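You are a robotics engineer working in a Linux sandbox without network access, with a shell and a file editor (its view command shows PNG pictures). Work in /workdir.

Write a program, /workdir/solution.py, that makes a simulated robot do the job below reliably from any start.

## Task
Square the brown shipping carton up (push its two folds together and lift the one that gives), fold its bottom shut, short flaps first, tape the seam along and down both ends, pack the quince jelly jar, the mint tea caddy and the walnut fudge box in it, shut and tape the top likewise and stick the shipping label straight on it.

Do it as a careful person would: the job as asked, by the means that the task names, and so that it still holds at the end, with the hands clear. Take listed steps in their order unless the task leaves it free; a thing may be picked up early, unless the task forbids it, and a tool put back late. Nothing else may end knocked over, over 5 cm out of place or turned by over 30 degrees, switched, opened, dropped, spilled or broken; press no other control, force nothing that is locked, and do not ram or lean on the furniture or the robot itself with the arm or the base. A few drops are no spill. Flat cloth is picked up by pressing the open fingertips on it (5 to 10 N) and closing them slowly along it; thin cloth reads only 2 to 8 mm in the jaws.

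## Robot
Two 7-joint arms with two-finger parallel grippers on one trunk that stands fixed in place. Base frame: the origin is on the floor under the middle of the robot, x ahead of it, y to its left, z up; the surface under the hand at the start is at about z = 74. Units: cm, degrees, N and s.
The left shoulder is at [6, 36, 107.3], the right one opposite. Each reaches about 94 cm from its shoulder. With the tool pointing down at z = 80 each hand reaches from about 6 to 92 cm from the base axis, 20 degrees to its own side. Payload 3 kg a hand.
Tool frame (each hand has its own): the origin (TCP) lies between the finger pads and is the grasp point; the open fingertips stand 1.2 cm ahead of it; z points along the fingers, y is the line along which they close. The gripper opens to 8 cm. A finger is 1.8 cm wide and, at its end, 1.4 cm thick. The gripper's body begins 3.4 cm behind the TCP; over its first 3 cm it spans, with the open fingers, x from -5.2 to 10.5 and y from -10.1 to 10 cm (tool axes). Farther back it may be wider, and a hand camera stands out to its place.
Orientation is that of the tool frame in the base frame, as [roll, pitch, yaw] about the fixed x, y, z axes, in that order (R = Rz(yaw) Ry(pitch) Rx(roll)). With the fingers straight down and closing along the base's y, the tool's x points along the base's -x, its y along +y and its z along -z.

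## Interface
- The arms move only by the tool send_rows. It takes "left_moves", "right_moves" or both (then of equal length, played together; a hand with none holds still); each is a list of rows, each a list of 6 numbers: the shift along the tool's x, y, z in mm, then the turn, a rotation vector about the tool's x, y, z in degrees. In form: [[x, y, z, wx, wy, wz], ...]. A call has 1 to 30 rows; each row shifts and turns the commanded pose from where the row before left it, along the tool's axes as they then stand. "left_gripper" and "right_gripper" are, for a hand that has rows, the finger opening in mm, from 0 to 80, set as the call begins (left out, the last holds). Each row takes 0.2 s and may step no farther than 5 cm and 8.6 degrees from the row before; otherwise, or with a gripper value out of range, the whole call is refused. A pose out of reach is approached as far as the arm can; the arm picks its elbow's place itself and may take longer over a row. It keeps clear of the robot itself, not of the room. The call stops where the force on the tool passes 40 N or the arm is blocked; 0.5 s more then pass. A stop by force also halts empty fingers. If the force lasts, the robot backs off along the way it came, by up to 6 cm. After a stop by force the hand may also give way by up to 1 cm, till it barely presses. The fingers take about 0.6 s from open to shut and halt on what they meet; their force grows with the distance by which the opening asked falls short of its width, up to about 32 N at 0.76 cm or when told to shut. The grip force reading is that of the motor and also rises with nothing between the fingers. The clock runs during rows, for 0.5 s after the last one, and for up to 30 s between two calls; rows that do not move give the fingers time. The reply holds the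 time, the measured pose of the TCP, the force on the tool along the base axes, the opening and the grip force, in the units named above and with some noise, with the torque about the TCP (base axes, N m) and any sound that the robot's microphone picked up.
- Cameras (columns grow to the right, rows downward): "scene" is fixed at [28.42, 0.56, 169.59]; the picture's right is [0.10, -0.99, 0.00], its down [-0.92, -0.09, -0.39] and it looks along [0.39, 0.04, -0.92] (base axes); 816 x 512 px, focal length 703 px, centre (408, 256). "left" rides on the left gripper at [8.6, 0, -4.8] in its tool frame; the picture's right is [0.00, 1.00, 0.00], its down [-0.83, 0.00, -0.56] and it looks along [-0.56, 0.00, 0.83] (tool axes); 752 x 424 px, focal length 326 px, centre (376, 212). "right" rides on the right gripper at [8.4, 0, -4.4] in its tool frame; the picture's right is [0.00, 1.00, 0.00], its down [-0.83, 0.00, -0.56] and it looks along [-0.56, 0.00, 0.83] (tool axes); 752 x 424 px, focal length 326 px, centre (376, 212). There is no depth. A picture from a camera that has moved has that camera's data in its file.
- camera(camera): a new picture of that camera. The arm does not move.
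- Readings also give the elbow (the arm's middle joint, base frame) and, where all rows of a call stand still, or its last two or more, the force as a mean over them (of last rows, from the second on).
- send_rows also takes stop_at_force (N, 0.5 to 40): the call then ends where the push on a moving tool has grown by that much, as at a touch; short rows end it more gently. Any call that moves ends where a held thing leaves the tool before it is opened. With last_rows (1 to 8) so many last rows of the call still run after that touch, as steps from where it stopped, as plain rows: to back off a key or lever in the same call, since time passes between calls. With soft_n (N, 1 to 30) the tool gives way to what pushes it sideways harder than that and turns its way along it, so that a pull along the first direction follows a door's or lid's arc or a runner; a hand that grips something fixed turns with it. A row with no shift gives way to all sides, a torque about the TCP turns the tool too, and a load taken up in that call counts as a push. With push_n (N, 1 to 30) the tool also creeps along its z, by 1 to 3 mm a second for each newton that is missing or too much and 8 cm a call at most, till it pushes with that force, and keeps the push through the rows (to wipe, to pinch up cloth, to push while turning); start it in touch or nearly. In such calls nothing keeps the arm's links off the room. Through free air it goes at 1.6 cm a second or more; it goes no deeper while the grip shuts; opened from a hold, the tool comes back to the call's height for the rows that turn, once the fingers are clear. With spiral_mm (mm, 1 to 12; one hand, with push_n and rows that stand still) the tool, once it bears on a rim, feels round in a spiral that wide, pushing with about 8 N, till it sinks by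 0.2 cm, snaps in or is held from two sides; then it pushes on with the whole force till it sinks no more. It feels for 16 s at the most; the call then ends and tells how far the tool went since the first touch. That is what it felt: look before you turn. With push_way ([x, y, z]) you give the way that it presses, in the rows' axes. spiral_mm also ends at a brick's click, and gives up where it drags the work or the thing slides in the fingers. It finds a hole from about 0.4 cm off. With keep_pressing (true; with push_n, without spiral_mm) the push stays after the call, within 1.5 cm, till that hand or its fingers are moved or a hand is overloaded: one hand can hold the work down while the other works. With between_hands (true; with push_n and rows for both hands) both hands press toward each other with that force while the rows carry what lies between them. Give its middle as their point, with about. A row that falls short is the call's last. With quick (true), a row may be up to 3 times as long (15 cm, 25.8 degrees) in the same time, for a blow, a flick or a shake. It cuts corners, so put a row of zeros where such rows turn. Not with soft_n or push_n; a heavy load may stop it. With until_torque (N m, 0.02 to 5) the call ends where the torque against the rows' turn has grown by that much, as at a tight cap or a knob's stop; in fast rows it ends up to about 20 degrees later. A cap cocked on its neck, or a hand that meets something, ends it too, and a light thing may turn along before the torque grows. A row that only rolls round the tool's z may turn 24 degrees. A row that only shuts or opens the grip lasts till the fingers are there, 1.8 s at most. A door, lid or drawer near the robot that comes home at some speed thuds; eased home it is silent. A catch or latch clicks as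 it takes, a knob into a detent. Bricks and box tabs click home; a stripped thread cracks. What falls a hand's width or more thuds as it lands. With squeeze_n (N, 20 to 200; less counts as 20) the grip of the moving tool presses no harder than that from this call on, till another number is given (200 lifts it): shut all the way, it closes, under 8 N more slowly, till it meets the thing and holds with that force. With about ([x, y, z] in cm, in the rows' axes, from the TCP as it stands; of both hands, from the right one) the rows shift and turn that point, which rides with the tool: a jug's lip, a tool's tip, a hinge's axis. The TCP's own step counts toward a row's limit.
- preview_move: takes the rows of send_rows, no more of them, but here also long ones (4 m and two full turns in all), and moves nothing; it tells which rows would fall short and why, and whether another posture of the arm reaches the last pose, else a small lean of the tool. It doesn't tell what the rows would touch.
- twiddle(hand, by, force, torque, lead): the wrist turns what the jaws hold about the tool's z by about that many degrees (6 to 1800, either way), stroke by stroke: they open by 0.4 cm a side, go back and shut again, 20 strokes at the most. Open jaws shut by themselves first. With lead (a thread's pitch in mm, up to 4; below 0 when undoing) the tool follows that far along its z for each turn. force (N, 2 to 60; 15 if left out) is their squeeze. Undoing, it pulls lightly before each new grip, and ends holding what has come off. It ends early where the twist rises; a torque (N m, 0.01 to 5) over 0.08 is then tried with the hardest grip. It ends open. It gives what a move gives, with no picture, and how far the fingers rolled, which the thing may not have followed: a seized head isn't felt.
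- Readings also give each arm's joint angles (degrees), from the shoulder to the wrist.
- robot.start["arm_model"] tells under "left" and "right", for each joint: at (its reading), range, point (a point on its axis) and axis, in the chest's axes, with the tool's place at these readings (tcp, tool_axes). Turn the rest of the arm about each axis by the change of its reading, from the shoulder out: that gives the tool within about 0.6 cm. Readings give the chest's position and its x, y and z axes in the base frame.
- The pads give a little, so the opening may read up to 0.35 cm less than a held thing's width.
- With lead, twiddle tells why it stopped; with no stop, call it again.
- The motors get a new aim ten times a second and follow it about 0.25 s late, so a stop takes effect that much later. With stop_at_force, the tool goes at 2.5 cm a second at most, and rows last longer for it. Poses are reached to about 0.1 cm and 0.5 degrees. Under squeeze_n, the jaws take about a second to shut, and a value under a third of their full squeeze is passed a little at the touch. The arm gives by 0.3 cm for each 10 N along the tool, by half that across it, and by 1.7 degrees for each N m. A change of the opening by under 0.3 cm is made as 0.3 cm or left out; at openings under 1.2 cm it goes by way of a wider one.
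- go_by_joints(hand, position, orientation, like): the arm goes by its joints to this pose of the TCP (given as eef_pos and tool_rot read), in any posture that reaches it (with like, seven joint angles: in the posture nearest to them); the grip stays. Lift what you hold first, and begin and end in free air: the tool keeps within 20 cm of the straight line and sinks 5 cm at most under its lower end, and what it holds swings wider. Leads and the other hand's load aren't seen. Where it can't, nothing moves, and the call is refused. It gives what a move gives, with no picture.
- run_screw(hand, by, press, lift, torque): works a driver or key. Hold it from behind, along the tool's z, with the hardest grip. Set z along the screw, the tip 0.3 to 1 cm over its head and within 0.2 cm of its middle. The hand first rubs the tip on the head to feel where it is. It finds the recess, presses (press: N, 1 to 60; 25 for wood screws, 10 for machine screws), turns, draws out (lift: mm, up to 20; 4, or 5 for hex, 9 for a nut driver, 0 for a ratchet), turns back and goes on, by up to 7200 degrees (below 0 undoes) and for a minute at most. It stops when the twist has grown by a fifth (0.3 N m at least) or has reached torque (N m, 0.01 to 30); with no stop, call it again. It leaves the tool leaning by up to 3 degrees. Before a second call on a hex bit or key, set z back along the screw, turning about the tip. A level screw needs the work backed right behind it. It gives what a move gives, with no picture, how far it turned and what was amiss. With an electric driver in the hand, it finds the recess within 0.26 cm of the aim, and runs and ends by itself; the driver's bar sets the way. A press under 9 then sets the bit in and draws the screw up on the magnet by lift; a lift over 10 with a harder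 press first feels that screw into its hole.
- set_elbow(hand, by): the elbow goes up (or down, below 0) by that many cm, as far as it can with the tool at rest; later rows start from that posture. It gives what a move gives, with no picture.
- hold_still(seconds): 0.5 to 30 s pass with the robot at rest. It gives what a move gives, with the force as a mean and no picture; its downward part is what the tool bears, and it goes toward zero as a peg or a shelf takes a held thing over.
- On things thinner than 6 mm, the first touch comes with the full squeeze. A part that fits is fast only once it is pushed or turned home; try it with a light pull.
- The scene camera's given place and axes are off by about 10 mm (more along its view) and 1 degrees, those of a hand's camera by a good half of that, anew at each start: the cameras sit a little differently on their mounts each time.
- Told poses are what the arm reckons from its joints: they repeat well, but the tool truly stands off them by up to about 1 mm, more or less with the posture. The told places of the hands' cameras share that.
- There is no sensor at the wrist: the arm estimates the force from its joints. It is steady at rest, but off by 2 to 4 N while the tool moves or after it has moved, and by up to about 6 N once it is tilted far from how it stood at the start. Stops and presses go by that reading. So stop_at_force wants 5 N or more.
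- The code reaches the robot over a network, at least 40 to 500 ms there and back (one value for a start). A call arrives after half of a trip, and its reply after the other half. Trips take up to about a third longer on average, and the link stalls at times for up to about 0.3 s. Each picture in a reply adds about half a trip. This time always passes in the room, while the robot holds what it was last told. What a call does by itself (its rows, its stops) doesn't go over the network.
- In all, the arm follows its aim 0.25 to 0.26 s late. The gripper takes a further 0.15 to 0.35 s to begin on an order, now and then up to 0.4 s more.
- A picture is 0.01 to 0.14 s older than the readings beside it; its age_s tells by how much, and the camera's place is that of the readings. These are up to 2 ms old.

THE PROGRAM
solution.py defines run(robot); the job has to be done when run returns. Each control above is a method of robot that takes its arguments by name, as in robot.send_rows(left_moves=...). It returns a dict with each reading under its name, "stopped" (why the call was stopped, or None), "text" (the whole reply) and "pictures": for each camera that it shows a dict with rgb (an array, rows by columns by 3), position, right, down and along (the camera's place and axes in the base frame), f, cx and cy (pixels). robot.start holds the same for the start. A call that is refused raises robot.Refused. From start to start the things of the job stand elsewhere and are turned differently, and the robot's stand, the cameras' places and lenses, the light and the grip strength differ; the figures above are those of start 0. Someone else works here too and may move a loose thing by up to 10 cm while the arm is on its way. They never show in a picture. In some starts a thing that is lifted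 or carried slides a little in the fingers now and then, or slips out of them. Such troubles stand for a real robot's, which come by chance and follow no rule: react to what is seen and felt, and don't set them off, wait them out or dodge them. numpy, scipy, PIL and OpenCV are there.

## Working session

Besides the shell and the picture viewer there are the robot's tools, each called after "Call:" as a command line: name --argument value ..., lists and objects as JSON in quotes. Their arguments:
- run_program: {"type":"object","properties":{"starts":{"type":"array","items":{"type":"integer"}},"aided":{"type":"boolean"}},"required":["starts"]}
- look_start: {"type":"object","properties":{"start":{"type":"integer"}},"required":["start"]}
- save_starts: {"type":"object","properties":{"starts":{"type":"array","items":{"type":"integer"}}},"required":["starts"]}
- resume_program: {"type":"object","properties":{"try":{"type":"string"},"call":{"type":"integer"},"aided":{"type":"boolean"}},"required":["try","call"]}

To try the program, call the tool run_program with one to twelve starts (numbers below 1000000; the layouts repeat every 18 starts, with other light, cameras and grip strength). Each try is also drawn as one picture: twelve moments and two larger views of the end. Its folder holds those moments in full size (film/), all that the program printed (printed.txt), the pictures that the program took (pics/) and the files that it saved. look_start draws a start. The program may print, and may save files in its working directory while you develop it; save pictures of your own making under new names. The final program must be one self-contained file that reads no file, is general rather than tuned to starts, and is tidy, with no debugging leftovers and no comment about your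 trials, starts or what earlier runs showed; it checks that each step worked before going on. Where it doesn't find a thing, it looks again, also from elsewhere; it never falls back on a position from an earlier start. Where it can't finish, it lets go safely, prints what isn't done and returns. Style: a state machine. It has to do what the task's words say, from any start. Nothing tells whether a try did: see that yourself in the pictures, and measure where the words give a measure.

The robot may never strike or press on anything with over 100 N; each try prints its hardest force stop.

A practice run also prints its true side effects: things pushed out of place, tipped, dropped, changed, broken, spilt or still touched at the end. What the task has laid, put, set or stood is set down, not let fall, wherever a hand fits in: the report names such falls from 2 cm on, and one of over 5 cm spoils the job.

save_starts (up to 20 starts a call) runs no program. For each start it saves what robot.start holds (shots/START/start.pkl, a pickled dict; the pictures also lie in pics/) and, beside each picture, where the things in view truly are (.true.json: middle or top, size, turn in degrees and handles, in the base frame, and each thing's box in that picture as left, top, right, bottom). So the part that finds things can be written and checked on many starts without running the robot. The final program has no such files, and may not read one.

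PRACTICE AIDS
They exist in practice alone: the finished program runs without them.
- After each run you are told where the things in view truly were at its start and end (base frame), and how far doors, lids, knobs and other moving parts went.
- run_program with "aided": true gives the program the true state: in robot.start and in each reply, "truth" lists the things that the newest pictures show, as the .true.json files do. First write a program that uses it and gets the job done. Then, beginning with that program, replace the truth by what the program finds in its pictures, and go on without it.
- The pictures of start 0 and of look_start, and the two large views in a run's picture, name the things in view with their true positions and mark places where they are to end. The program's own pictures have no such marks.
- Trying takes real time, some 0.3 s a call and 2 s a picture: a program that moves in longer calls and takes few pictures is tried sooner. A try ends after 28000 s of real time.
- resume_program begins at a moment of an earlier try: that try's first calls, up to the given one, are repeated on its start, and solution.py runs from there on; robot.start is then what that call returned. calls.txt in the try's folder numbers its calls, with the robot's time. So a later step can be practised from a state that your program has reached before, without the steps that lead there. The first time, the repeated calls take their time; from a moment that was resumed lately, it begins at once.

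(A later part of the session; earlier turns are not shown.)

Call:
run_program --starts '[0,2,6,9]' --aided true

```text
start 0: the program ran to its end; ended at 1133 s after 523 calls; force stops 2, the hardest at 47 N; side effects: none; picture: runs/067_start0/film.png
truly, at the start (base frame, cm): brown shipping carton middle [64.2, 11.5, 74.2], turned -90.0 degrees; quince jelly jar middle [81.8, 33.3, 78.7], turned 83.0 degrees; brown shipping carton inside top [59.7, 11.5, 81.8], turned -90.0 degrees; mint tea caddy middle [72.4, 34.5, 78.9], turned 83.0 degrees; walnut fudge box middle [62.9, 35.7, 77.2], turned 83.0 degrees; shipping label middle [70.7, -21.8, 82.7], turned -86.0 degrees; label feeder middle [73.3, -21.6, 78.9], turned -86.0 degrees; brown shipping carton back wall middle [64.2, -3.5, 75.1], turned to 178.0 degrees (shut 90.0, open 0.0); brown shipping carton back top flap middle [73.1, -3.5, 75.1], turned to 0.0 degrees (shut 90.0, open 0.0); red tape gun middle [63.2, -34.8, 78.1], turned 4.0 degrees; brown shipping carton back bottom flap middle [55.3, -3.5, 75.1], turned to 0.0 degrees (shut 90.0, open 0.0); mailing board middle [64.3, -29.5, 74.6], turned -86.0 degrees; brown shipping carton left bottom flap middle [55.7, 15.0, 74.8], turned to 0.0 degrees (shut 90.0, open 0.0); gift board middle [72.4, 34.5, 74.6], turned 83.0 degrees; brown shipping carton left wall middle [64.2, 15.0, 74.8], turned to 2.0 degrees (shut 90.0, open 0.0); brown shipping carton front bottom flap middle [55.3, 11.5, 74.2], turned to 0.0 degrees (shut 90.0, open 0.0)
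truly, at the end (base frame, cm): shipping label middle [45.0, -4.6, 10.5], turned -107.0 degrees; red tape gun middle [62.6, -35.1, 78.1], turned 4.0 degrees; mailing board middle [64.4, -29.4, 74.6], turned -86.0 degrees; label feeder middle [73.4, -21.5, 78.9], turned -86.0 degrees; gift board middle [72.4, 34.5, 74.6], turned 83.0 degrees
truly, parts that move: brown shipping carton back wall turns from 90 (shut) to 0 (open) degrees: 178 at the start, 45 to 178 on the way, 89.5 at the end; brown shipping carton back top flap turns from 90 (shut) to 0 (open) degrees: 0 at the start, -120.5 to 90.3 on the way, 90.3 at the end; brown shipping carton back bottom flap turns from 90 (shut) to 0 (open) degrees: 0 at the start, -1.4 to 90.3 on the way, 90 at the end; brown shipping carton left bottom flap turns from 90 (shut) to 0 (open) degrees: 0 at the start, -1.7 to 135 on the way, 89.7 at the end; brown shipping carton left wall turns from 90 (shut) to 0 (open) degrees: 2 at the start, 2 to 135 on the way, 90.5 at the end; brown shipping carton front bottom flap turns from 90 (shut) to 0 (open) degrees: 0 at the start, -2.2 to 90.3 on the way, 90 at the end; brown shipping carton right bottom flap turns from 90 (shut) to 0 (open) degrees: -0 at the start, -0 to 140.8 on the way, 89.7 at the end; brown shipping carton right wall turns from 90 (shut) to 0 (open) degrees: 2 at the start, 2 to 135 on the way, 90.5 at the end
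! fold_long_flaps #85 stopped in row 23 (right hand): the force on the tool passed its limit at 40 N (the readin
! fold_long_flaps #310 stopped in row 6 (left hand): the force on the tool passed its limit at 47 N (the readings
! check_label #433 the carton is not where it can be seen
! check_label #447 the carton is not where it can be seen
! check_label #461 the carton is not where it can be seen
! check_label #475 the carton is not where it can be seen
! check_label #489 the carton is not where it can be seen
! check_label #503 the carton is not where it can be seen
! check_label #517 the carton is not where it can be seen
Not done: sticking the label on. Last trouble: the carton is not where it can be seen.

start 2: the program ran to its end; ended at 321 s after 140 calls; force stops 4, the hardest at 45 N; side effects: none; picture: runs/067_start2/film.png
truly, at the start (base frame, cm): brown shipping carton middle [69.2, 1.5, 74.2], turned -90.0 degrees; quince jelly jar middle [80.8, 21.1, 78.7], turned 69.0 degrees; brown shipping carton inside top [64.7, 1.5, 81.8], turned -90.0 degrees; mint tea caddy middle [71.9, 24.6, 78.9], turned 69.0 degrees; walnut fudge box middle [63.1, 28.0, 77.2], turned 69.0 degrees; shipping label middle [79.1, -34.9, 82.7], turned -98.0 degrees; gift board middle [71.9, 24.6, 74.6], turned 69.0 degrees; brown shipping carton back bottom flap middle [60.3, -13.5, 75.1], turned to 0.0 degrees (shut 90.0, open 0.0); brown shipping carton left bottom flap middle [60.7, 5.0, 74.8], turned to 0.0 degrees (shut 90.0, open 0.0); brown shipping carton back wall middle [69.2, -13.5, 75.1], turned to 178.0 degrees (shut 90.0, open 0.0); brown shipping carton left wall middle [69.2, 5.0, 74.8], turned to 2.0 degrees (shut 90.0, open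 0.0); brown shipping carton front bottom flap middle [60.3, 1.5, 74.2], turned to 0.0 degrees (shut 90.0, open 0.0); brown shipping carton back top flap middle [78.1, -13.5, 75.1], turned to 0.0 degrees (shut 90.0, open 0.0); brown shipping carton left top flap middle [77.7, 5.0, 74.8], turned to 0.0 degrees (shut 90.0, open 0.0); label feeder middle [81.7, -35.3, 78.9], turned -98.0 degrees
truly, at the end (base frame, cm): brown shipping carton middle [64.5, 1.9, 86.6], turned 175.0 degrees; quince jelly jar middle [80.8, 21.1, 78.7], turned 69.0 degrees; brown shipping carton inside top [63.8, -5.8, 91.1], turned 175.0 degrees; mint tea caddy middle [71.9, 24.6, 78.9], turned 69.0 degrees; walnut fudge box middle [63.1, 28.0, 77.2], turned 69.0 degrees; shipping label middle [79.1, -34.9, 82.7], turned -98.0 degrees; brown shipping carton back bottom flap middle [62.9, -12.8, 95.5], turned to 9.5 degrees (shut 90.0, open 0.0); brown shipping carton back wall middle [62.8, -13.4, 86.6], turned to 91.0 degrees (shut 90.0, open 0.0); brown shipping carton right bottom flap middle [56.3, -5.1, 91.9], turned to 81.9 degrees (shut 90.0, open 0.0); brown shipping carton front bottom flap middle [64.5, 1.4, 95.5], turned to 6.3 degrees (shut 90.0, open 0.0); brown shipping carton right wall middle [52.5, -4.7, 86.6], turned to 89.0 degrees (shut 90.0, open 0.0); brown shipping carton left bottom flap middle [71.0, -6.4, 91.9], turned to 81.2 degrees (shut 90.0, open 0.0); brown shipping carton back top flap middle [62.8, -13.4, 77.8], turned to 1.0 degrees (shut 90.0, open 0.0); brown shipping carton left wall middle [74.8, -6.9, 86.6], turned to 89.0 degrees (shut 90.0, open 0.0); red tape gun middle [69.0, -46.0, 78.1], turned -8.0 degrees; brown shipping carton right top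 flap middle [52.5, -4.7, 78.2], turned to 0.2 degrees (shut 90.0, open 0.0)
truly, parts that move: brown shipping carton back bottom flap turns from 90 (shut) to 0 (open) degrees: 0 at the start, -1.5 to 23.2 on the way, 9.5 at the end; brown shipping carton left bottom flap turns from 90 (shut) to 0 (open) degrees: 0 at the start, -0.6 to 135 on the way, 81.2 at the end; brown shipping carton back wall turns from 90 (shut) to 0 (open) degrees: 178 at the start, 45 to 178 on the way, 91 at the end; brown shipping carton left wall turns from 90 (shut) to 0 (open) degrees: 2 at the start, 2 to 135 on the way, 89 at the end; brown shipping carton front bottom flap turns from 90 (shut) to 0 (open) degrees: 0 at the start, -2 to 23.2 on the way, 6.3 at the end; brown shipping carton back top flap turns from 90 (shut) to 0 (open) degrees: 0 at the start, -1 to 1 on the way, 1 at the end; brown shipping carton left top flap turns from 90 (shut) to 0 (open) degrees: 0 at the start, 0 to 0.1 on the way, 0.1 at the end; brown shipping carton right bottom flap turns from 90 (shut) to 0 (open) degrees: -0 at the start, -0 to 136.1 on the way, 81.9 at the end
! fold_long_flaps #81 stopped in row 23 (right hand): the force on the tool passed its limit at 45 N (the readin
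! fold_long_flaps #92 stopped in row 23 (right hand): the force on the tool passed its limit at 43 N (the readin
! fold_long_flaps #113 stopped in row 23 (right hand): the force on the tool passed its limit at 41 N (the readin
! fold_long_flaps #124 stopped in row 23 (right hand): the force on the tool passed its limit at 44 N (the readin
Not done: shutting the bottom, taping the bottom, packing the gifts, shutting the top, taping the top, sticking the label on. Last trouble: stopped in row 23 (right hand): the force on the tool passed its limit at 44 N (the readings are from after the stop); the commanded pose is now the measured one.

start 6: the program ran to its end; ended at 1251 s after 524 calls; force stops 2, the hardest at 48 N; side effects: pc quince on the floor; pc tea on the floor; pc fudge on the floor; picture: runs/067_start6/film.png
truly, at the start (base frame, cm): brown shipping carton middle [69.2, 1.5, 74.2], turned -90.0 degrees; quince jelly jar middle [60.0, 26.1, 78.7], turned -101.0 degrees; brown shipping carton inside top [64.7, 1.5, 81.8], turned -90.0 degrees; mint tea caddy middle [69.3, 24.3, 78.9], turned -101.0 degrees; walnut fudge box middle [78.6, 22.5, 77.2], turned -101.0 degrees; shipping label middle [77.7, -34.9, 82.7], turned -90.0 degrees; brown shipping carton back bottom flap middle [60.3, -13.5, 75.1], turned to 0.0 degrees (shut 90.0, open 0.0); gift board middle [69.3, 24.3, 74.6], turned -101.0 degrees; brown shipping carton back wall middle [69.2, -13.5, 75.1], turned to 178.0 degrees (shut 90.0, open 0.0); brown shipping carton front bottom flap middle [60.3, 1.5, 74.2], turned to 0.0 degrees (shut 90.0, open 0.0); brown shipping carton left bottom flap middle [60.7, 5.0, 74.8], turned to 0.0 degrees (shut 90.0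, open 0.0); brown shipping carton back top flap middle [78.1, -13.5, 75.1], turned to 0.0 degrees (shut 90.0, open 0.0); brown shipping carton left wall middle [69.2, 5.0, 74.8], turned to 2.0 degrees (shut 90.0, open 0.0); label feeder middle [80.3, -34.9, 78.9], turned -90.0 degrees; brown shipping carton front top flap middle [78.1, 1.5, 74.2], turned to 0.0 degrees (shut 90.0, open 0.0); mailing board middle [70.6, -42.1, 74.6], turned -90.0 degrees
truly, at the end (base frame, cm): brown shipping carton middle [38.2, -7.9, 5.4], turned 10.0 degrees; brown shipping carton inside top [36.8, -0.2, 9.8], turned 10.0 degrees; red tape gun middle [67.9, -47.2, 78.1], turned 0.0 degrees; gift board middle [69.3, 24.3, 74.6], turned -101.0 degrees; mailing board middle [70.8, -42.0, 74.6], turned -90.0 degrees; label feeder middle [80.5, -34.9, 78.9], turned -90.0 degrees
truly, parts that move: brown shipping carton back bottom flap turns from 90 (shut) to 0 (open) degrees: 0 at the start, -1.4 to 90.3 on the way, 90 at the end; brown shipping carton back wall turns from 90 (shut) to 0 (open) degrees: 178 at the start, 45 to 178 on the way, 88.9 at the end; brown shipping carton front bottom flap turns from 90 (shut) to 0 (open) degrees: 0 at the start, -2 to 90.3 on the way, 90 at the end; brown shipping carton left bottom flap turns from 90 (shut) to 0 (open) degrees: 0 at the start, -0.7 to 135.6 on the way, 89.7 at the end; brown shipping carton back top flap turns from 90 (shut) to 0 (open) degrees: 0 at the start, -120 to 90.3 on the way, 90.2 at the end; brown shipping carton left wall turns from 90 (shut) to 0 (open) degrees: 2 at the start, 2 to 135 on the way, 91.1 at the end; brown shipping carton front top flap turns from 90 (shut) to 0 (open) degrees: 0 at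 the start, -120.5 to 90.3 on the way, 90.2 at the end; brown shipping carton right bottom flap turns from 90 (shut) to 0 (open) degrees: -0 at the start, -0 to 136.5 on the way, 89.7 at the end
! fold_long_flaps #283 stopped in row 6 (left hand): the force on the tool passed its limit at 48 N (the readings
! fold_long_flaps #310 stopped in row 6 (left hand): the force on the tool passed its limit at 46 N (the readings
! check_label #434 the carton is not where it can be seen
! check_label #448 the carton is not where it can be seen
! check_label #462 the carton is not where it can be seen
! check_label #476 the carton is not where it can be seen
! check_label #490 the carton is not where it can be seen
! check_label #504 the carton is not where it can be seen
! check_label #518 the carton is not where it can be seen
Not done: sticking the label on. Last trouble: the carton is not where it can be seen.

start 9: the program ran to its end; ended at 1195 s after 528 calls; force stops 2, the hardest at 48 N; side effects: none; picture: runs/067_start9/film.png
truly, at the start (base frame, cm): brown shipping carton middle [64.2, 11.5, 74.2], turned -90.0 degrees; quince jelly jar middle [54.0, 34.7, 78.7], turned -98.0 degrees; brown shipping carton inside top [59.7, 11.5, 81.8], turned -90.0 degrees; mint tea caddy middle [63.5, 33.4, 78.9], turned -98.0 degrees; walnut fudge box middle [72.9, 32.2, 77.2], turned -98.0 degrees; shipping label middle [72.7, -24.4, 82.7], turned -89.0 degrees; brown shipping carton back bottom flap middle [55.3, -3.5, 75.1], turned to 0.0 degrees (shut 90.0, open 0.0); brown shipping carton back wall middle [64.2, -3.5, 75.1], turned to 178.0 degrees (shut 90.0, open 0.0); brown shipping carton front bottom flap middle [55.3, 11.5, 74.2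], turned to 0.0 degrees (shut 90.0, open 0.0); gift board middle [63.5, 33.4, 74.6], turned -98.0 degrees; brown shipping carton left bottom flap middle [55.7, 15.0, 74.8], turned to 0.0 degrees (shut 90.0, open 0.0); brown shipping carton back top flap middle [73.1, -3.5, 75.1], turned to 0.0 degrees (shut 90.0, open 0.0); brown shipping carton left wall middle [64.2, 15.0, 74.8], turned to 2.0 degrees (shut 90.0, open 0.0); brown shipping carton front top flap middle [73.1, 11.5, 74.2], turned to 0.0 degrees (shut 90.0, open 0.0); label feeder middle [75.3, -24.3, 78.9], turned -89.0 degrees; brown shipping carton left top flap middle [72.7, 15.0, 74.8], turned to 0.0 degrees (shut 90.0, open 0.0)
truly, at the end (base frame, cm): shipping label middle [49.4, 11.2, 10.5], turned -62.0 degrees; red tape gun middle [63.8, -36.9, 78.1], turned 1.0 degrees; gift board middle [63.5, 33.4, 74.6], turned -98.0 degrees; mailing board middle [65.9, -31.7, 74.6], turned -89.0 degrees; label feeder middle [75.4, -24.3, 78.9], turned -89.0 degrees
truly, parts that move: brown shipping carton back bottom flap turns from 90 (shut) to 0 (open) degrees: 0 at the start, -1.5 to 90.3 on the way, 90 at the end; brown shipping carton back wall turns from 90 (shut) to 0 (open) degrees: 178 at the start, 45 to 178 on the way, 88.7 at the end; brown shipping carton front bottom flap turns from 90 (shut) to 0 (open) degrees: 0 at the start, -2 to 90.3 on the way, 90 at the end; brown shipping carton left bottom flap turns from 90 (shut) to 0 (open) degrees: 0 at the start, -1.5 to 135.4 on the way, 89.7 at the end; brown shipping carton back top flap turns from 90 (shut) to 0 (open) degrees: 0 at the start, -121 to 90.3 on the way, 90.2 at the end; brown shipping carton left wall turns from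 90 (shut) to 0 (open) degrees: 2 at the start, 2 to 135 on the way, 91.3 at the end; brown shipping carton front top flap turns from 90 (shut) to 0 (open) degrees: 0 at the start, -121 to 90.3 on the way, 90.3 at the end; brown shipping carton left top flap turns from 90 (shut) to 0 (open) degrees: 0 at the start, -0.8 to 133.5 on the way, 89.9 at the end
! fold_long_flaps #289 stopped in row 6 (left hand): the force on the tool passed its limit at 48 N (the readings
! fold_long_flaps #314 stopped in row 6 (left hand): the force on the tool passed its limit at 47 N (the readings
! check_label #438 the carton is not where it can be seen
! check_label #452 the carton is not where it can be seen
! check_label #466 the carton is not where it can be seen
! check_label #480 the carton is not where it can be seen
! check_label #494 the carton is not where it can be seen
! check_label #508 the carton is not where it can be seen
! check_label #522 the carton is not where it can be seen
Not done: sticking the label on. Last trouble: the carton is not where it can be seen.
```

```bash
cd /workdir && grep -v '^ #' runs/067_start0/trace.txt | cut -c1-170 | head -150
```

```text
== survey 0 after call 0
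   > carton LY 64.2,4.0 y-0.0 s2 0,0,-0,0/0,0,0,0   (guess LY 0.0,0.0 y0.0 s2 0,0,0,0/0,0,0,0)
   > mailing board 64.3,-29.5 y4
   > gift board 72.4,34.5 y-7
   > label 70.7,-21.8 y4
   > gun 63.2,-34.8 y4
   > jar 81.8,33.3 y-7
   > caddy 72.4,34.5 y-7
   > fudge 62.9,35.7 y-7
== lay_out 0 after call 13
   > carton LY 64.2,4.0 y-0.0 s2 0,0,-0,0/0,0,-0,0   (guess LY 64.2,4.0 y-0.0 s2 0,0,-0,0/0,0,0,0)
== lay_out 1 after call 22
   > carton LY 57.7,8.2 y-1.0 s2 0,0,-0,0/0,0,-0,0   (guess LY 57.2,8.5 y-0.0 s2 0,0,-0,0/0,0,-0,0)
== square 0 after call 25
== check_square 0 after call 43
   > carton LY 57.7,12.6 y-1.2 s89 0,0,0,0/0,0,-0,0   (guess LY 57.8,11.3 y-1.0 s90 0,0,-0,0/0,0,-0,0)
== stand_up 0 after call 46
== fold_short_flaps 0 after call 55
   > carton ST 59.2,2.1 y88.5 s75 -2,-0,0,0/0,-0,0,0   (guess ST 59.5,4.0 y90.0 s89 0,0,0,0/0,0,-0,0)
== fold_short_flaps 1 after call 67
   > carton ST 59.2,2.3 y86.5 s87 81,-1,85,-1/0,1,0,0   (guess ST 59.2,2.1 y88.5 s75 86,-0,86,0/0,-0,0,0)
== fold_long_flaps 0 after call 70
== fold_long_flaps 1 after call 77
   > carton ST 59.7,3.8 y0.1 s87 81,-0,85,-1/0,0,0,0   (guess ST 59.5,4.0 y0.0 s87 81,-1,85,-1/0,1,0,0)
!! SETBACK fold_long_flaps stopped in row 23 (right hand): the force on the tool passed its limit at 40 N (the readings are from after the stop); the commanded pose is no
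== recover 1 after call 85
== fold_long_flaps 2 after call 90
   > carton ST 59.6,4.8 y-0.2 s90 82,18,85,19/0,1,0,0   (guess ST 59.7,3.8 y0.1 s87 81,-0,85,-1/0,0,0,0)
== fold_long_flaps 3 after call 100
   > carton ST 59.6,4.8 y-0.1 s90 87,50,87,50/0,1,0,0   (guess ST 59.6,4.8 y-0.2 s90 82,57,85,57/0,1,0,0)
== take_gun 0 after call 103
   > gun 63.2,-34.8 y4
== tape 0 after call 111
   > roller -17.2,-3.3,0.1
   > carton ST 59.5,4.8 y-0.1 s90 87,50,87,50/0,1,0,0   (guess ST 59.6,4.8 y-0.1 s90 87,50,87,50/0,1,0,0)
== return_gun 0 after call 142
== check_tape 0 after call 149
   > carton ST 60.9,4.8 y0.1 s90 90,90,90,90/0,1,0,1   (guess ST 59.5,4.8 y-0.1 s90 90,90,90,90/0,1,0,0)
   > tape 
== tip_over 0 after call 152
== stand_up 0 after call 160
   > carton LY 61.3,4.0 y0.3 s90 0,1,0,1/90,90,90,90   (guess LY 62.0,4.0 y0.0 s90 0,1,0,1/90,90,90,90)
== spread_flaps 0 after call 172
   > carton ST 59.6,4.0 y89.9 s90 0,-0,0,1/90,90,90,90   (guess ST 59.5,4.0 y90.0 s90 0,1,0,1/90,90,90,90)
== spread_flaps 1 after call 183
   > carton ST 59.8,3.9 y0.2 s90 0,-0,0,1/90,90,90,90   (guess ST 59.5,4.0 y0.0 s90 0,-0,0,1/90,90,90,90)
== spread_flaps 2 after call 193
   > carton ST 59.7,3.9 y0.5 s90 0,-72,0,-72/90,90,90,90   (guess ST 59.8,3.9 y0.2 s90 0,-75,0,-75/90,90,90,90)
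== pick_gift 0 after call 196
   > jar 81.8,33.3 y-7
== put_gift 0 after call 202
   > carton ST 59.7,3.9 y0.5 s90 0,-72,0,-72/90,90,90,90   (guess ST 59.7,3.9 y0.5 s90 0,-72,0,-72/90,90,90,90)
== check_gift 0 after call 209
   > carton ST 59.7,3.9 y0.5 s90 0,-72,0,-72/90,90,90,90   (guess ST 59.7,3.9 y0.5 s90 0,-72,0,-72/90,90,90,90)
== pick_gift 0 after call 214
   > caddy 72.4,34.5 y-7
== put_gift 0 after call 220
   > carton ST 59.7,3.9 y0.5 s90 0,-72,0,-72/90,90,90,90   (guess ST 59.7,3.9 y0.5 s90 0,-72,0,-72/90,90,90,90)
== check_gift 0 after call 227
   > carton ST 59.7,3.9 y0.5 s90 0,-72,0,-72/90,90,90,90   (guess ST 59.7,3.9 y0.5 s90 0,-72,0,-72/90,90,90,90)
== pick_gift 0 after call 230
   > fudge 62.9,35.7 y-7
== put_gift 0 after call 236
   > carton ST 59.7,3.9 y0.5 s90 0,-72,0,-72/90,90,90,90   (guess ST 59.7,3.9 y0.5 s90 0,-72,0,-72/90,90,90,90)
== check_gift 0 after call 243
   > carton ST 59.7,3.9 y0.5 s90 0,-72,0,-72/90,90,90,90   (guess ST 59.7,3.9 y0.5 s90 0,-72,0,-72/90,90,90,90)
== pick_gift 0 after call 246
== raise_flaps 0 after call 246
== raise_flaps 1 after call 253
   > carton ST 59.7,3.9 y0.5 s90 0,-3,0,-3/90,90,90,90   (guess ST 59.7,3.9 y0.5 s90 0,-2,0,-2/90,90,90,90)
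== fold_short_flaps 0 after call 256
   > carton ST 59.7,3.9 y0.5 s90 0,-3,0,-3/90,90,90,90   (guess ST 59.7,3.9 y0.5 s90 0,-3,0,-3/90,90,90,90)
== fold_short_flaps 1 after call 266
   > carton ST 59.6,4.0 y90.1 s90 0,-3,0,-3/90,90,90,90   (guess ST 59.5,4.0 y90.0 s90 0,-3,0,-3/90,90,90,90)
== fold_short_flaps 2 after call 278
   > carton ST 59.6,3.7 y89.9 s90 54,-3,79,-3/90,90,90,90   (guess ST 59.6,4.0 y90.1 s90 60,-3,86,-3/90,90,90,90)
== fold_short_flaps 3 after call 288
   > carton ST 59.6,3.5 y89.9 s90 54,-3,82,-3/90,90,90,90   (guess ST 59.6,3.7 y89.9 s90 60,-3,86,-3/90,90,90,90)
== fold_long_flaps 0 after call 291
== fold_long_flaps 1 after call 298
   > carton ST 59.6,4.1 y179.6 s90 54,-3,82,-3/90,90,90,90   (guess ST 59.5,4.0 y180.0 s90 54,-3,82,-3/90,90,90,90)
!! SETBACK fold_long_flaps stopped in row 6 (left hand): the force on the tool passed its limit at 47 N (the readings are from after the stop); the commanded pose is now 
== recover 1 after call 310
== fold_long_flaps 2 after call 315
   > carton ST 59.7,7.2 y-177.1 s90 57,4,82,-4/90,90,90,90   (guess ST 59.6,4.1 y179.6 s90 54,-3,82,-3/90,90,90,90)
== fold_long_flaps 3 after call 325
   > carton ST 59.5,4.1 y-179.7 s90 54,-1,82,-4/90,90,90,90   (guess ST 59.5,4.0 y180.0 s90 57,4,82,-4/90,90,90,90)
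== fold_long_flaps 4 after call 340
   > carton ST 59.6,4.5 y-179.0 s90 86,37,86,39/90,90,90,90   (guess ST 59.5,4.1 y-179.7 s90 54,57,82,57/90,90,90,90)
== take_gun 0 after call 343
   > gun 62.9,-35.0 y4
== tape 0 after call 351
   > roller -17.0,-3.3,0.3
   > carton ST 59.6,4.5 y1.0 s90 86,39,86,37/90,90,90,90   (guess ST 59.6,4.5 y1.0 s90 86,39,86,37/90,90,90,90)
== return_gun 0 after call 382
== check_tape 0 after call 389
   > carton ST 60.4,4.5 y1.1 s90 90,90,90,90/90,90,90,90   (guess ST 59.6,4.5 y1.0 s90 90,90,90,90/90,90,90,90)
   > tape 
== take_label 0 after call 392
   > label 70.7,-21.8 y4
== stick_label 0 after call 401
   > carton ST 60.4,4.5 y1.1 s90 90,90,90,90/90,90,90,90   (guess ST 60.4,4.5 y1.1 s90 90,90,90,90/90,90,90,90)
== smooth_label 0 after call 409
   > carton ST 60.2,4.4 y0.8 s90 90,90,90,90/90,90,90,90   (guess ST 60.4,4.5 y1.1 s90 90,90,90,90/90,90,90,90)
   > stuck 0.0,-3.8,5.2 y0.2
== check_label 0 after call 424
   > carton None   (guess ST 60.2,4.4 y0.8 s90 90,90,90,90/90,90,90,90)
   > carton None   (guess ST 60.2,4.4 y0.8 s90 90,90,90,90/90,90,90,90)
   > carton None   (guess ST 60.2,4.4 y0.8 s90 90,90,90,90/90,90,90,90)
!! SETBACK check_label the carton is not where it can be seen
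== recover 0 after call 433
== check_label 1 after call 438
   > carton None   (guess ST 60.2,4.4 y0.8 s90 90,90,90,90/90,90,90,90)
   > carton None   (guess ST 60.2,4.4 y0.8 s90 90,90,90,90/90,90,90,90)
   > carton None   (guess ST 60.2,4.4 y0.8 s90 90,90,90,90/90,90,90,90)
!! SETBACK check_label the carton is not where it can be seen
== recover 1 after call 447
== check_label 2 after call 452
   > carton None   (guess ST 60.2,4.4 y0.8 s90 90,90,90,90/90,90,90,90)
   > carton None   (guess ST 60.2,4.4 y0.8 s90 90,90,90,90/90,90,90,90)
   > carton None   (guess ST 60.2,4.4 y0.8 s90 90,90,90,90/90,90,90,90)
!! SETBACK check_label the carton is not where it can be seen
== recover 2 after call 461
== check_label 3 after call 466
   > carton None   (guess ST 60.2,4.4 y0.8 s90 90,90,90,90/90,90,90,90)
   > carton None   (guess ST 60.2,4.4 y0.8 s90 90,90,90,90/90,90,90,90)
   > carton None   (guess ST 60.2,4.4 y0.8 s90 90,90,90,90/90,90,90,90)
!! SETBACK check_label the carton is not where it can be seen
== recover 3 after call 475
== check_label 4 after call 480
   > carton None   (guess ST 60.2,4.4 y0.8 s90 90,90,90,90/90,90,90,90)
   > carton None   (guess ST 60.2,4.4 y0.8 s90 90,90,90,90/90,90,90,90)
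   > carton None   (guess ST 60.2,4.4 y0.8 s90 90,90,90,90/90,90,90,90)
!! SETBACK check_label the carton is not where it can be seen
== recover 4 after call 489
== check_label 5 after call 494
   > carton None   (guess ST 60.2,4.4 y0.8 s90 90,90,90,90/90,90,90,90)
   > carton None   (guess ST 60.2,4.4 y0.8 s90 90,90,90,90/90,90,90,90)
   > carton None   (guess ST 60.2,4.4 y0.8 s90 90,90,90,90/90,90,90,90)
!! SETBACK check_label the carton is not where it can be seen
== recover 5 after call 503
== check_label 6 after call 508
   > carton None   (guess ST 60.2,4.4 y0.8 s90 90,90,90,90/90,90,90,90)
   > carton None   (guess ST 60.2,4.4 y0.8 s90 90,90,90,90/90,90,90,90)
   > carton None   (guess ST 60.2,4.4 y0.8 s90 90,90,90,90/90,90,90,90)
!! SETBACK check_label the carton is not where it can be seen
== recover 6 after call 517
```

View /workdir/runs/067_start0/film.png

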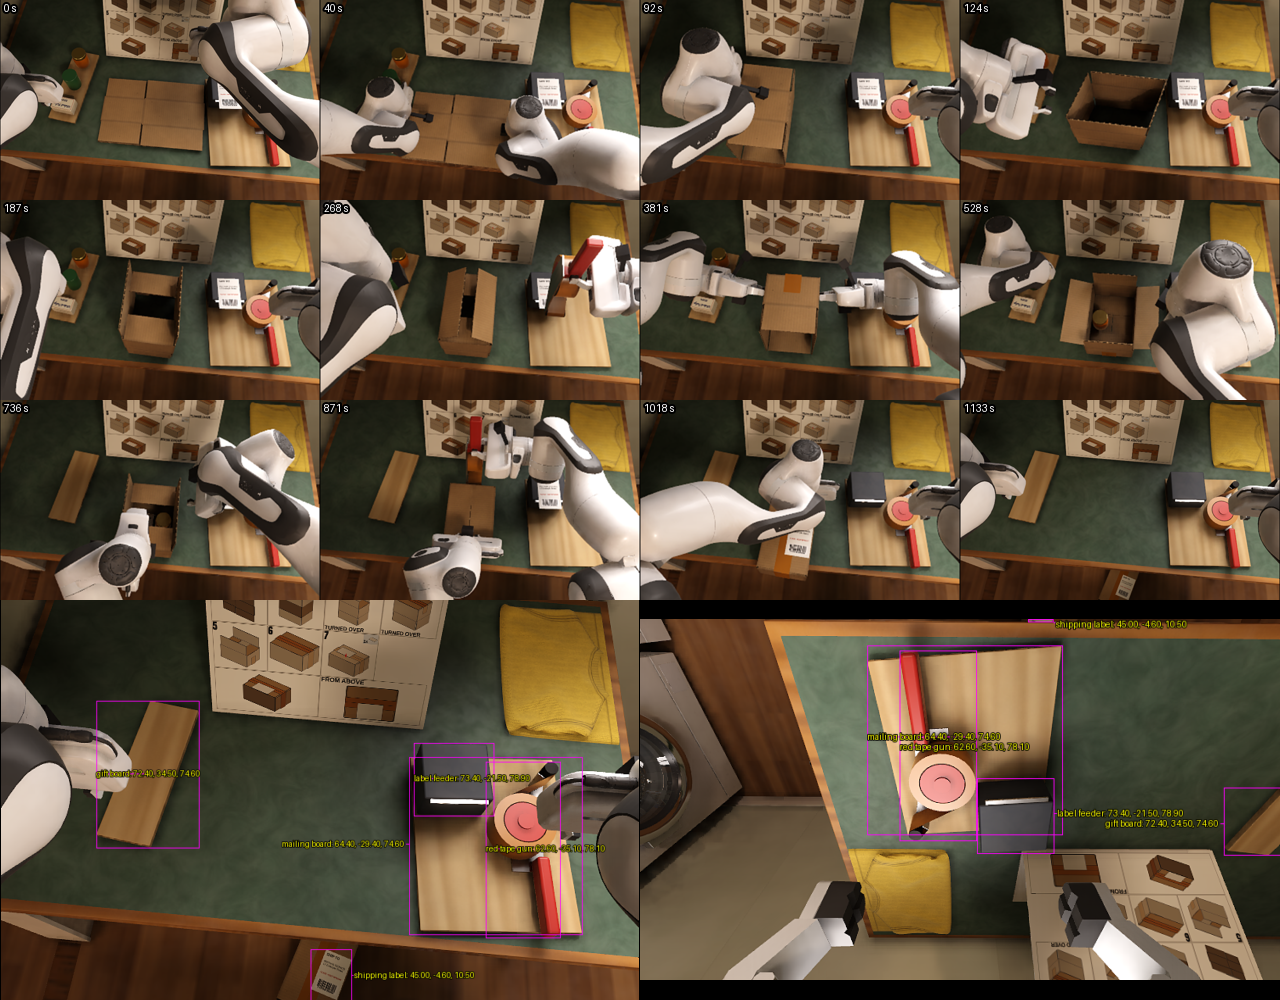

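```bash
cd /workdir && grep -E '^ #(4[6-9]|5[0-5]|8[0-5]|9[3-9]|30[1-9]|310|32[5-9]|33[0-9]|41[2-9]|42[0-4]) ' runs/067_start0/trace.txt | cut -c1-210; for k in 2 6 9; do echo START $k; grep -v '^ #' runs/067_start$k/trace.txt | grep -A1 -E '== (check_square|fold_|check_tape|raise)|!!' | grep -v '^--' | cut -c1-75 | paste -sd' ' | sed 's/== /\n/g; s/after call//g; s/> carton//g; s/(guess[^=]*//g' | cut -c1-130; done
```

```text
 #47 103s stand_up:655  R 51.9,-31.0,112.8 F1,4,1 w7.99 q4,-17,2,128,1,69,6 e-36 
 #48 107s stand_up:656  L 40.0,20.9,100.0 F-1,2,-1 w5.51 q6,-34,9,169,-94,4,108 e36 
 #49 109s stand_up:657  L 46.3,20.6,93.6 F-0,2,-2 w5.51 q85,-28,-70,159,-122,34,119 e49 
 #50 112s pinch:670  L 46.3,20.6,93.6 F0,2,-2 w0.33 q85,-28,-70,159,-122,34,119 e49 
 #51 117s stand_up:661  L 51.8,12.3,100.7 F-2,2,-2 w0.33 q104,-40,-85,143,7,27,100 e53 
 #52 119s stand_up:662  L 51.8,12.3,98.2 F-2,1,-2 w0.33 q107,-41,-89,144,7,24,97 e53 
 #53 122s stand_up:663  L 51.8,12.3,98.2 F-2,1,-0 w3.04 q107,-41,-89,144,7,24,97 e53 
 #54 123s stand_up:664  L 51.8,17.3,103.2 F-3,1,-2 w3.04 q92,-42,-78,143,5,35,99 e56 
 #55 124s stand_up:665  L 51.7,17.4,112.0 F-2,2,-2 w3.04 q81,-38,-64,137,12,46,101 e54 
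 #80 192s look:533  L 50.8,19.2,115.8 F-0,0,-1 w7.95 q13,-17,6,124,5,69,-44 e35 R 50.9,-11.3,115.7 F1,0,1 w7.99 q19,-11,9,119,4,68,-35 e-34 
 #83 194s bend:719  L 59.8,15.1,106.0 F-1,2,-1 w7.95 q16,3,-3,121,40,55,-100 e34 R 59.7,-7.5,105.9 F1,-0,1 w7.99 q19,6,3,117,40,51,-93 e-32 
 #84 196s bend:720  L 59.8,15.1,98.0 F-2,2,-0 w7.95 q16,9,-2,124,46,47,-108 e33 R 59.7,-7.5,98.0 F1,0,0 w7.99 q18,13,4,120,46,43,-101 e-31 
 #85 201s bend:721  L 60.3,10.6,97.2 F-3,4,6 w7.95 q18,12,1,121,47,44,-105 e31 R 60.2,-2.9,97.2 F2,-1,4 w7.99 q23,17,4,116,46,41,-97 e-29 STOP stopped in row 23 (right hand): the force on the tool passed its li
 #94 218s bend:719  L 59.5,16.0,105.9 F-2,1,0 w7.95 q17,2,-5,122,40,56,-101 e34 R 59.5,-6.5,105.9 F3,3,0 w7.99 q20,6,3,117,40,50,-92 e-32 
 #95 219s bend:720  L 59.5,16.1,97.8 F-3,2,-0 w7.95 q17,9,-4,125,46,48,-109 e33 R 59.5,-6.5,97.8 F1,-0,0 w7.99 q20,13,4,120,46,42,-100 e-30 
 #96 226s bend:721  L 59.5,8.6,94.2 F-1,-0,8 w7.95 q21,16,1,122,50,41,-106 e30 R 59.6,1.1,94.3 F1,7,10 w7.99 q26,22,6,114,48,36,-97 e-27 
 #97 227s bend:721  L 59.5,8.7,93.6 F-2,-2,8 w7.95 q21,16,1,122,51,41,-107 e30 R 59.5,0.9,93.8 F2,8,8 w7.99 q26,22,6,114,49,36,-98 e-27 
 #98 238s bend:722  L 59.5,8.7,93.5 F-2,-2,6 w7.95 q21,16,1,122,51,40,-107 e30 R 59.5,0.9,93.7 F2,7,6 w7.99 q26,22,6,114,49,36,-98 e-27 
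 #99 242s bend:723  L 59.5,10.7,96.6 F-1,0,-1 w7.95 q20,12,0,123,48,44,-106 e31 R 59.5,-1.1,96.8 F2,4,-1 w7.99 q24,18,5,116,46,39,-96 e-28 
 #301 734s look:533  L 50.9,19.4,109.0 F-0,2,-0 w7.99 q14,-14,6,132,4,59,-44 e35 R 50.8,-11.4,109.1 F0,2,-0 w7.99 q20,-9,8,126,4,60,-35 e-34 
 #304 736s trap_near_flap:772  L 46.2,6.6,95.9 F-1,1,-0 w7.99 q17,-4,20,146,-27,23,-30 e32 R 63.5,-7.2,99.6 F1,3,-1 w7.99 q15,17,7,112,42,46,-97 e-31 
 #305 738s trap_near_flap:773  L 46.2,6.6,87.0 F-1,-0,0 w7.99 q18,11,15,143,-56,16,-6 e30 R 63.5,-7.2,90.6 F1,4,-1 w7.99 q14,26,9,113,47,38,-105 e-30 
 #306 741s trap_near_flap:774  L 47.8,6.6,83.9 F-0,2,4 w7.99 q20,18,11,139,-65,14,2 e29 
 #307 747s trap_near_flap:775  R 63.5,-0.4,88.4 F-1,-2,3 w7.99 q18,32,11,107,46,34,-100 e-27 
 #308 749s trap_near_flap:776  L 47.7,6.6,96.7 F-0,2,-2 w7.99 q14,-3,22,144,-25,24,-33 e32 
 #309 751s trap_near_flap:777  L 59.6,15.4,98.6 F-2,1,-1 w7.99 q5,9,9,124,44,48,-106 e34 
 #310 752s trap_near_flap:778  L 59.8,15.4,92.8 F-3,2,4 w7.95 q5,14,11,126,50,39,-116 e33 STOP stopped in row 6 (left hand): the force on the tool passed its limit at 47 N (the readings are from after the stop)
 #325 785s swing:691  R 59.5,-3.7,99.5 F-0,4,-0 w3.04 q23,17,9,107,-3,55,33 e-28 
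 #326 787s look:533  L 50.7,19.3,109.0 F-1,1,1 w7.99 q4,-15,15,132,7,60,-46 e34 R 50.8,-11.4,109.1 F2,4,1 w7.99 q18,-9,10,127,4,59,-35 e-34 
 #329 789s trap_near_flap:772  L 46.2,6.5,95.8 F-0,1,0 w7.99 q6,-4,31,146,-27,24,-29 e31 R 63.6,-7.2,99.5 F2,2,-0 w7.99 q13,17,9,112,41,46,-97 e-31 
 #330 791s trap_near_flap:773  L 46.2,6.5,86.8 F-1,1,-0 w7.99 q4,13,28,142,-61,19,-1 e31 R 63.6,-7.2,90.5 F1,3,-1 w7.99 q14,26,9,113,47,38,-106 e-30 
 #331 794s trap_near_flap:774  L 47.8,6.5,83.7 F-1,0,4 w7.99 q7,19,24,138,-71,19,6 e31 
 #332 800s trap_near_flap:775  R 63.6,-0.5,88.3 F1,-2,2 w7.99 q18,32,10,107,45,35,-100 e-27 
 #333 802s trap_near_flap:776  L 47.6,6.6,96.5 F-0,2,-1 w7.99 q0,-3,36,144,-25,25,-32 e31 
 #334 804s trap_near_flap:777  L 59.5,15.5,98.6 F-2,-0,-1 w7.99 q-7,9,22,125,42,46,-105 e34 
 #335 805s trap_near_flap:778  L 59.4,15.5,90.5 F-1,1,-0 w7.99 q-6,18,23,126,45,37,-112 e35 
 #336 811s trap_near_flap:779  L 59.6,8.8,88.4 F-1,4,-0 w7.99 q-1,24,25,122,45,30,-106 e33 
 #337 813s trap_near_flap:780  L 59.5,8.1,86.1 F0,-2,5 w7.99 q-1,27,25,122,45,28,-108 e33 R 63.5,0.3,86.2 F-0,8,11 w7.99 q18,35,12,106,46,32,-102 e-27 
 #338 825s trap_near_flap:781  L 59.5,8.1,86.1 F0,-2,4 w7.99 q-1,28,25,122,45,28,-108 e33 R 63.5,0.3,86.1 F-0,8,10 w7.99 q18,35,12,106,46,32,-102 e-27 
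 #339 828s trap_near_flap:782  L 59.5,10.3,89.5 F-1,0,-2 w7.99 q-3,22,25,124,44,32,-107 e33 R 63.6,-2.0,89.5 F-1,1,-0 w7.99 q17,30,11,109,45,36,-101 e-28 
 #413 1002s smooth_label:982  R 52.1,-31.1,113.0 F0,2,-1 w7.99 q3,-17,3,128,1,69,6 e-36 
 #414 1005s smooth_label:984  L 65.1,0.7,90.6 F-1,-1,1 w0.00 q13,37,22,93,-16,53,41 e28 
 #415 1006s smooth_label:985  L 65.1,0.8,86.7 F0,0,2 w0.00 q14,40,20,93,-17,50,42 e27 
 #416 1008s smooth_label:986  L 65.1,0.7,85.7 F1,0,1 w0.00 q14,41,20,93,-17,48,42 e27 STOP stopped in row 8 (left hand): the force on the tool changed by as much as was asked; the commanded pose now lies on the
 #417 1014s smooth_label:987  L 55.7,0.5,85.7 F1,0,4 w0.00 q15,30,21,114,-16,39,47 e27 
 #418 1016s smooth_label:988  L 55.5,0.5,90.4 F-0,0,0 w0.00 q14,24,23,114,-13,44,46 e28 
 #419 1017s smooth_label:984  L 65.0,0.8,90.2 F-1,0,0 w4.22 q14,37,20,93,-15,53,40 e27 
 #420 1018s smooth_label:985  L 64.9,0.8,86.3 F-1,-0,-0 w4.22 q15,40,19,94,-16,49,41 e27 
 #421 1020s smooth_label:986  L 64.9,0.8,84.7 F-0,0,0 w4.22 q15,42,18,94,-16,48,41 e26 
 #422 1026s smooth_label:987  L 55.5,0.6,82.1 F3,0,5 w4.22 q18,34,18,113,-17,36,48 e26 
 #423 1028s smooth_label:988  L 55.3,0.7,86.7 F-1,-1,-2 w4.22 q16,28,20,114,-14,41,46 e27 thud thud thud 
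 #424 1029s smooth_label:989  L 55.3,0.7,98.8 F-1,-2,-0 w4.22 q14,16,23,112,-8,54,42 e29 
START 2

check_square 0  43     LY 65.4,1.7 y-0.2 s88 0,0,0,0/0,0,-0,0   
START 6

check_square 0  43     LY 63.9,-0.4 y0.2 s88 0,0,0,1/0,0,-0,0   
START 9

check_square 0  43     LY 59.1,9.8 y-0.1 s89 0,0,0,0/0,0,0,0   
```

```bash
cd /workdir && cat > tmp/tr.py <<'E'
"""tr.py RUN [regex on state] : compact trace of the carton finds"""
import sys, re, glob
for d in sorted(glob.glob(f'/workdir/runs/{sys.argv[1]}*')):
    print('##', d.split('/')[-1]); st = ''; pat = sys.argv[2] if len(sys.argv) > 2 else '.'
    for l in open(d + '/trace.txt'):
        if l.startswith('=='): w = l.split(); st = f'{w[1]}.{w[2]}@{w[-1]}'
        elif re.search(pat, st):
            if l.startswith('   >'): print(' ', st, re.sub(r'\(guess.*|90,90,90,90|carton ', '', l[4:].rstrip()).replace('-0,', '0,'))
            elif l.startswith('!!'): print(' ', l.rstrip()[:110])
E
python3 tmp/tr.py 067_start[269] 'fold_|check_tape'
```

```text
## 067_start2
  fold_short_flaps.0@55  ST 63.4,-7.4 y83.3 s75 -1,0,0,0/0,0,0,0   
  fold_short_flaps.1@65  ST 63.5,-7.3 y80.3 s87 81,-2,82,-2/0,1,0,0   
  fold_long_flaps.1@75  ST 63.8,-6.0 y-5.3 s88 81,0,82,-2/0,0,0,1   
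  !! SETBACK fold_long_flaps stopped in row 23 (right hand): the force on the tool passed its limit at 45 N (the
  fold_long_flaps.2@86  ST 63.8,-4.3 y-5.4 s90 81,9,82,10/0,2,0,0   
  !! SETBACK fold_long_flaps stopped in row 23 (right hand): the force on the tool passed its limit at 43 N (the
  fold_long_flaps.3@97  ST 63.9,-2.7 y-5.4 s90 81,9,82,10/0,2,0,-0   
  fold_long_flaps.4@107  ST 63.7,-5.8 y-5.4 s90 81,6,82,9/0,0,0,-0   
  !! SETBACK fold_long_flaps stopped in row 23 (right hand): the force on the tool passed its limit at 41 N (the
  fold_long_flaps.5@118  ST 63.8,-4.5 y-5.3 s90 81,9,82,10/0,2,0,-1   
  !! SETBACK fold_long_flaps stopped in row 23 (right hand): the force on the tool passed its limit at 44 N (the
  fold_long_flaps.6@129  ST 63.9,-3.1 y-5.2 s90 81,10,82,10/0,2,0,-1   
## 067_start6
  fold_short_flaps.0@55  ST 63.4,-7.4 y83.6 s75 -1,0,0,1/0,0,0,0   
  fold_short_flaps.1@65  ST 63.4,-7.4 y81.0 s87 82,-2,82,-1/0,1,0,0   
  fold_long_flaps.1@75  ST 63.7,-6.0 y-5.0 s88 82,0,82,-1/0,0,0,1   
  fold_long_flaps.2@85  ST 63.4,-6.0 y-5.1 s90 87,50,87,50/0,1,0,1   
  check_tape.0@135  ST 64.7,-6.2 y-5.1 s90 /0,1,0,1   
  check_tape.0@135  tape
  fold_short_flaps.0@241  ST 63.7,-6.1 y-5.6 s90 0,-5,-1,-4/   
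  fold_short_flaps.1@251  ST 63.8,-6.1 y84.6 s90 0,-5,-1,-4/   
  fold_short_flaps.2@263  ST 63.7,-6.3 y84.2 s90 54,-5,81,-4/   
  fold_long_flaps.1@273  ST 63.7,-6.0 y174.3 s90 54,-5,81,-4/   
  !! SETBACK fold_long_flaps stopped in row 6 (left hand): the force on the tool passed its limit at 48 N (the r
  fold_long_flaps.2@290  ST 64.2,-2.5 y-174.6 s90 57,4,81,-6/   
  fold_long_flaps.3@300  ST 63.7,-6.0 y173.8 s90 54,0,81,-6/   
  !! SETBACK fold_long_flaps stopped in row 6 (left hand): the force on the tool passed its limit at 46 N (the r
  fold_long_flaps.4@316  ST 63.9,-3.3 y-178.2 s89 58,3,81,-12/   
  fold_long_flaps.5@326  ST 63.6,-6.0 y174.3 s89 54,0,81,-12/   
  fold_long_flaps.6@341  ST 63.8,-5.5 y175.0 s89 87,37,87,39/   
  check_tape.0@390  ST 65.0,-5.5 y-4.9 s89 /   
  check_tape.0@390  tape
## 067_start9
  fold_short_flaps.0@55  ST 59.4,2.3 y89.5 s75 -2,0,0,0/0,0,0,0   
  fold_short_flaps.1@67  ST 59.4,2.3 y87.8 s88 82,-2,83,-2/0,1,0,0   
  fold_long_flaps.1@77  ST 59.5,3.9 y0.3 s88 82,0,83,-2/0,0,0,0   
  fold_long_flaps.2@89  ST 59.1,4.0 y0.3 s90 87,51,87,51/0,0,0,0   
  check_tape.0@138  ST 60.4,3.9 y0.3 s90 /0,0,0,1   
  check_tape.0@138  tape
  fold_short_flaps.0@245  ST 59.5,3.9 y-0.0 s90 0,-3,-1,-5/   
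  fold_short_flaps.1@255  ST 59.5,3.9 y89.7 s90 0,-3,-1,-5/   
  fold_short_flaps.2@267  ST 59.5,3.7 y89.6 s90 55,-3,80,-5/   
  fold_long_flaps.1@277  ST 59.5,3.9 y179.7 s90 55,-3,80,-5/   
  !! SETBACK fold_long_flaps stopped in row 6 (left hand): the force on the tool passed its limit at 48 N (the r
  fold_long_flaps.2@294  ST 59.2,7.4 y-169.4 s89 58,4,80,-5/   
  fold_long_flaps.3@304  ST 59.5,4.2 y-180.0 s89 55,-1,80,-5/   
  !! SETBACK fold_long_flaps stopped in row 6 (left hand): the force on the tool passed its limit at 47 N (the r
  fold_long_flaps.4@319  ST 59.4,7.5 y-169.9 s89 58,3,80,-6/   
  fold_long_flaps.5@329  ST 59.6,4.0 y179.6 s89 55,0,80,-6/   
  fold_long_flaps.6@344  ST 59.7,4.5 y-179.2 s89 87,37,88,40/   
  check_tape.0@394  ST 61.0,4.4 y1.1 s89 /   
  check_tape.0@394  tape
```

```bash
cd /workdir && for k in 0 2 9; do awk '/^== fold_short/{p=1} /^== fold_long/{p=0} p' runs/067_start$k/trace.txt | grep -E 'bend:72[12]|carton' | sed 's/ q[^ ]* e[-0-9]*//g' | cut -c1-120; echo; done; grep -n -i "short\|143\|135" dev/f[1-8].py | head -20
```

```text
   > carton ST 59.2,2.1 y88.5 s75 -2,-0,0,0/0,-0,0,0   (guess ST 59.5,4.0 y90.0 s89 0,0,0,0/0,0,-0,0)
 #63 144s bend:721  L 59.5,14.3,90.2 F0,-3,6 w7.99 R 58.8,-10.0,90.2 F0,7,5 w7.99 
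 #64 146s bend:721  L 59.4,15.2,88.9 F-1,-5,2 w7.99 R 58.8,-10.9,88.9 F2,9,2 w7.99 
 #65 157s bend:722  L 59.4,15.2,88.9 F-1,-4,1 w7.99 R 58.8,-11.0,88.8 F2,7,1 w7.99 
   > carton ST 59.2,2.3 y86.5 s87 81,-1,85,-1/0,1,0,0   (guess ST 59.2,2.1 y88.5 s75 86,-0,86,0/0,-0,0,0)
   > carton ST 59.7,3.9 y0.5 s90 0,-3,0,-3/90,90,90,90   (guess ST 59.7,3.9 y0.5 s90 0,-3,0,-3/90,90,90,90)
   > carton ST 59.6,4.0 y90.1 s90 0,-3,0,-3/90,90,90,90   (guess ST 59.5,4.0 y90.0 s90 0,-3,0,-3/90,90,90,90)
 #274 655s bend:721  L 59.7,16.1,84.8 F-1,4,5 w7.95 R 59.6,-8.1,82.8 F-1,5,5 w7.99 
 #275 656s bend:721  L 59.7,15.7,83.6 F-2,-2,6 w7.99 R 59.5,-8.9,81.5 F2,8,3 w7.99 
 #276 668s bend:722  L 59.7,15.7,83.6 F-1,-2,5 w7.99 R 59.5,-8.9,81.4 F2,8,2 w7.99 
   > carton ST 59.6,3.7 y89.9 s90 54,-3,79,-3/90,90,90,90   (guess ST 59.6,4.0 y90.1 s90 60,-3,86,-3/90,90,90,90)
 #284 686s bend:721  R 59.6,-8.5,82.6 F-0,6,4 w7.99 
 #285 687s bend:721  R 59.6,-9.4,81.5 F-1,7,5 w7.99 
 #286 699s bend:722  L 51.0,19.4,109.0 F1,-0,-0 w7.99 R 59.6,-9.5,81.4 F-1,7,5 w7.99 
   > carton ST 59.6,3.5 y89.9 s90 54,-3,82,-3/90,90,90,90   (guess ST 59.6,3.7 y89.9 s90 60,-3,86,-3/90,90,90,90)

   > carton ST 63.4,-7.4 y83.3 s75 -1,0,0,0/0,-0,0,0   (guess ST 63.7,-6.0 y84.3 s88 0,0,0,0/0,0,-0,0)
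 #61 143s bend:721  L 64.9,4.5,90.2 F1,-4,3 w8.00 R 62.0,-19.2,90.4 F-2,5,9 w8.00 
 #62 145s bend:721  L 64.9,5.4,88.8 F0,-7,1 w8.00 R 61.9,-20.1,88.9 F0,4,3 w8.00 
 #63 156s bend:722  L 64.9,5.4,88.8 F0,-6,0 w8.00 R 61.9,-20.2,88.8 F0,3,2 w8.00 
   > carton ST 63.5,-7.3 y80.3 s87 81,-2,82,-2/0,1,0,0   (guess ST 63.4,-7.4 y83.3 s75 86,0,86,0/0,-0,0,0)

   > carton ST 59.4,2.3 y89.5 s75 -2,0,0,0/0,-0,0,0   (guess ST 59.5,4.0 y90.0 s89 0,0,0,0/0,0,0,0)
 #63 152s bend:721  L 59.5,14.3,90.3 F-0,-2,5 w7.99 R 59.2,-9.8,90.1 F2,4,4 w7.99 
 #64 154s bend:721  L 59.5,15.2,88.9 F1,-5,4 w7.99 R 59.1,-10.7,88.8 F-0,4,1 w7.99 
 #65 165s bend:722  L 59.5,15.2,88.9 F1,-5,3 w7.99 R 59.1,-10.7,88.8 F-0,3,0 w7.99 
   > carton ST 59.4,2.3 y87.8 s88 82,-2,83,-2/0,1,0,0   (guess ST 59.4,2.3 y89.5 s75 86,0,86,0/0,-0,0,0)
   > carton ST 59.5,3.9 y-0.0 s90 0,-3,-1,-5/90,90,90,90   (guess ST 59.5,3.9 y-0.0 s90 0,-3,-1,-5/90,90,90,90)
   > carton ST 59.5,3.9 y89.7 s90 0,-3,-1,-5/90,90,90,90   (guess ST 59.5,4.0 y90.0 s90 0,-3,-1,-5/90,90,90,90)
 #263 661s bend:721  L 59.6,15.9,84.8 F2,4,6 w7.99 R 59.3,-8.2,82.7 F0,1,4 w7.99 
 #264 663s bend:721  L 59.6,15.6,83.7 F2,-2,6 w7.99 R 59.3,-9.0,81.5 F0,3,1 w7.99 
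 #265 674s bend:722  L 59.6,15.6,83.6 F2,-2,5 w7.99 R 59.3,-9.1,81.4 F1,2,0 w7.99 
   > carton ST 59.5,3.7 y89.6 s90 55,-3,80,-5/90,90,90,90   (guess ST 59.5,3.9 y89.7 s90 60,-3,86,-5/90,90,90,90)
```

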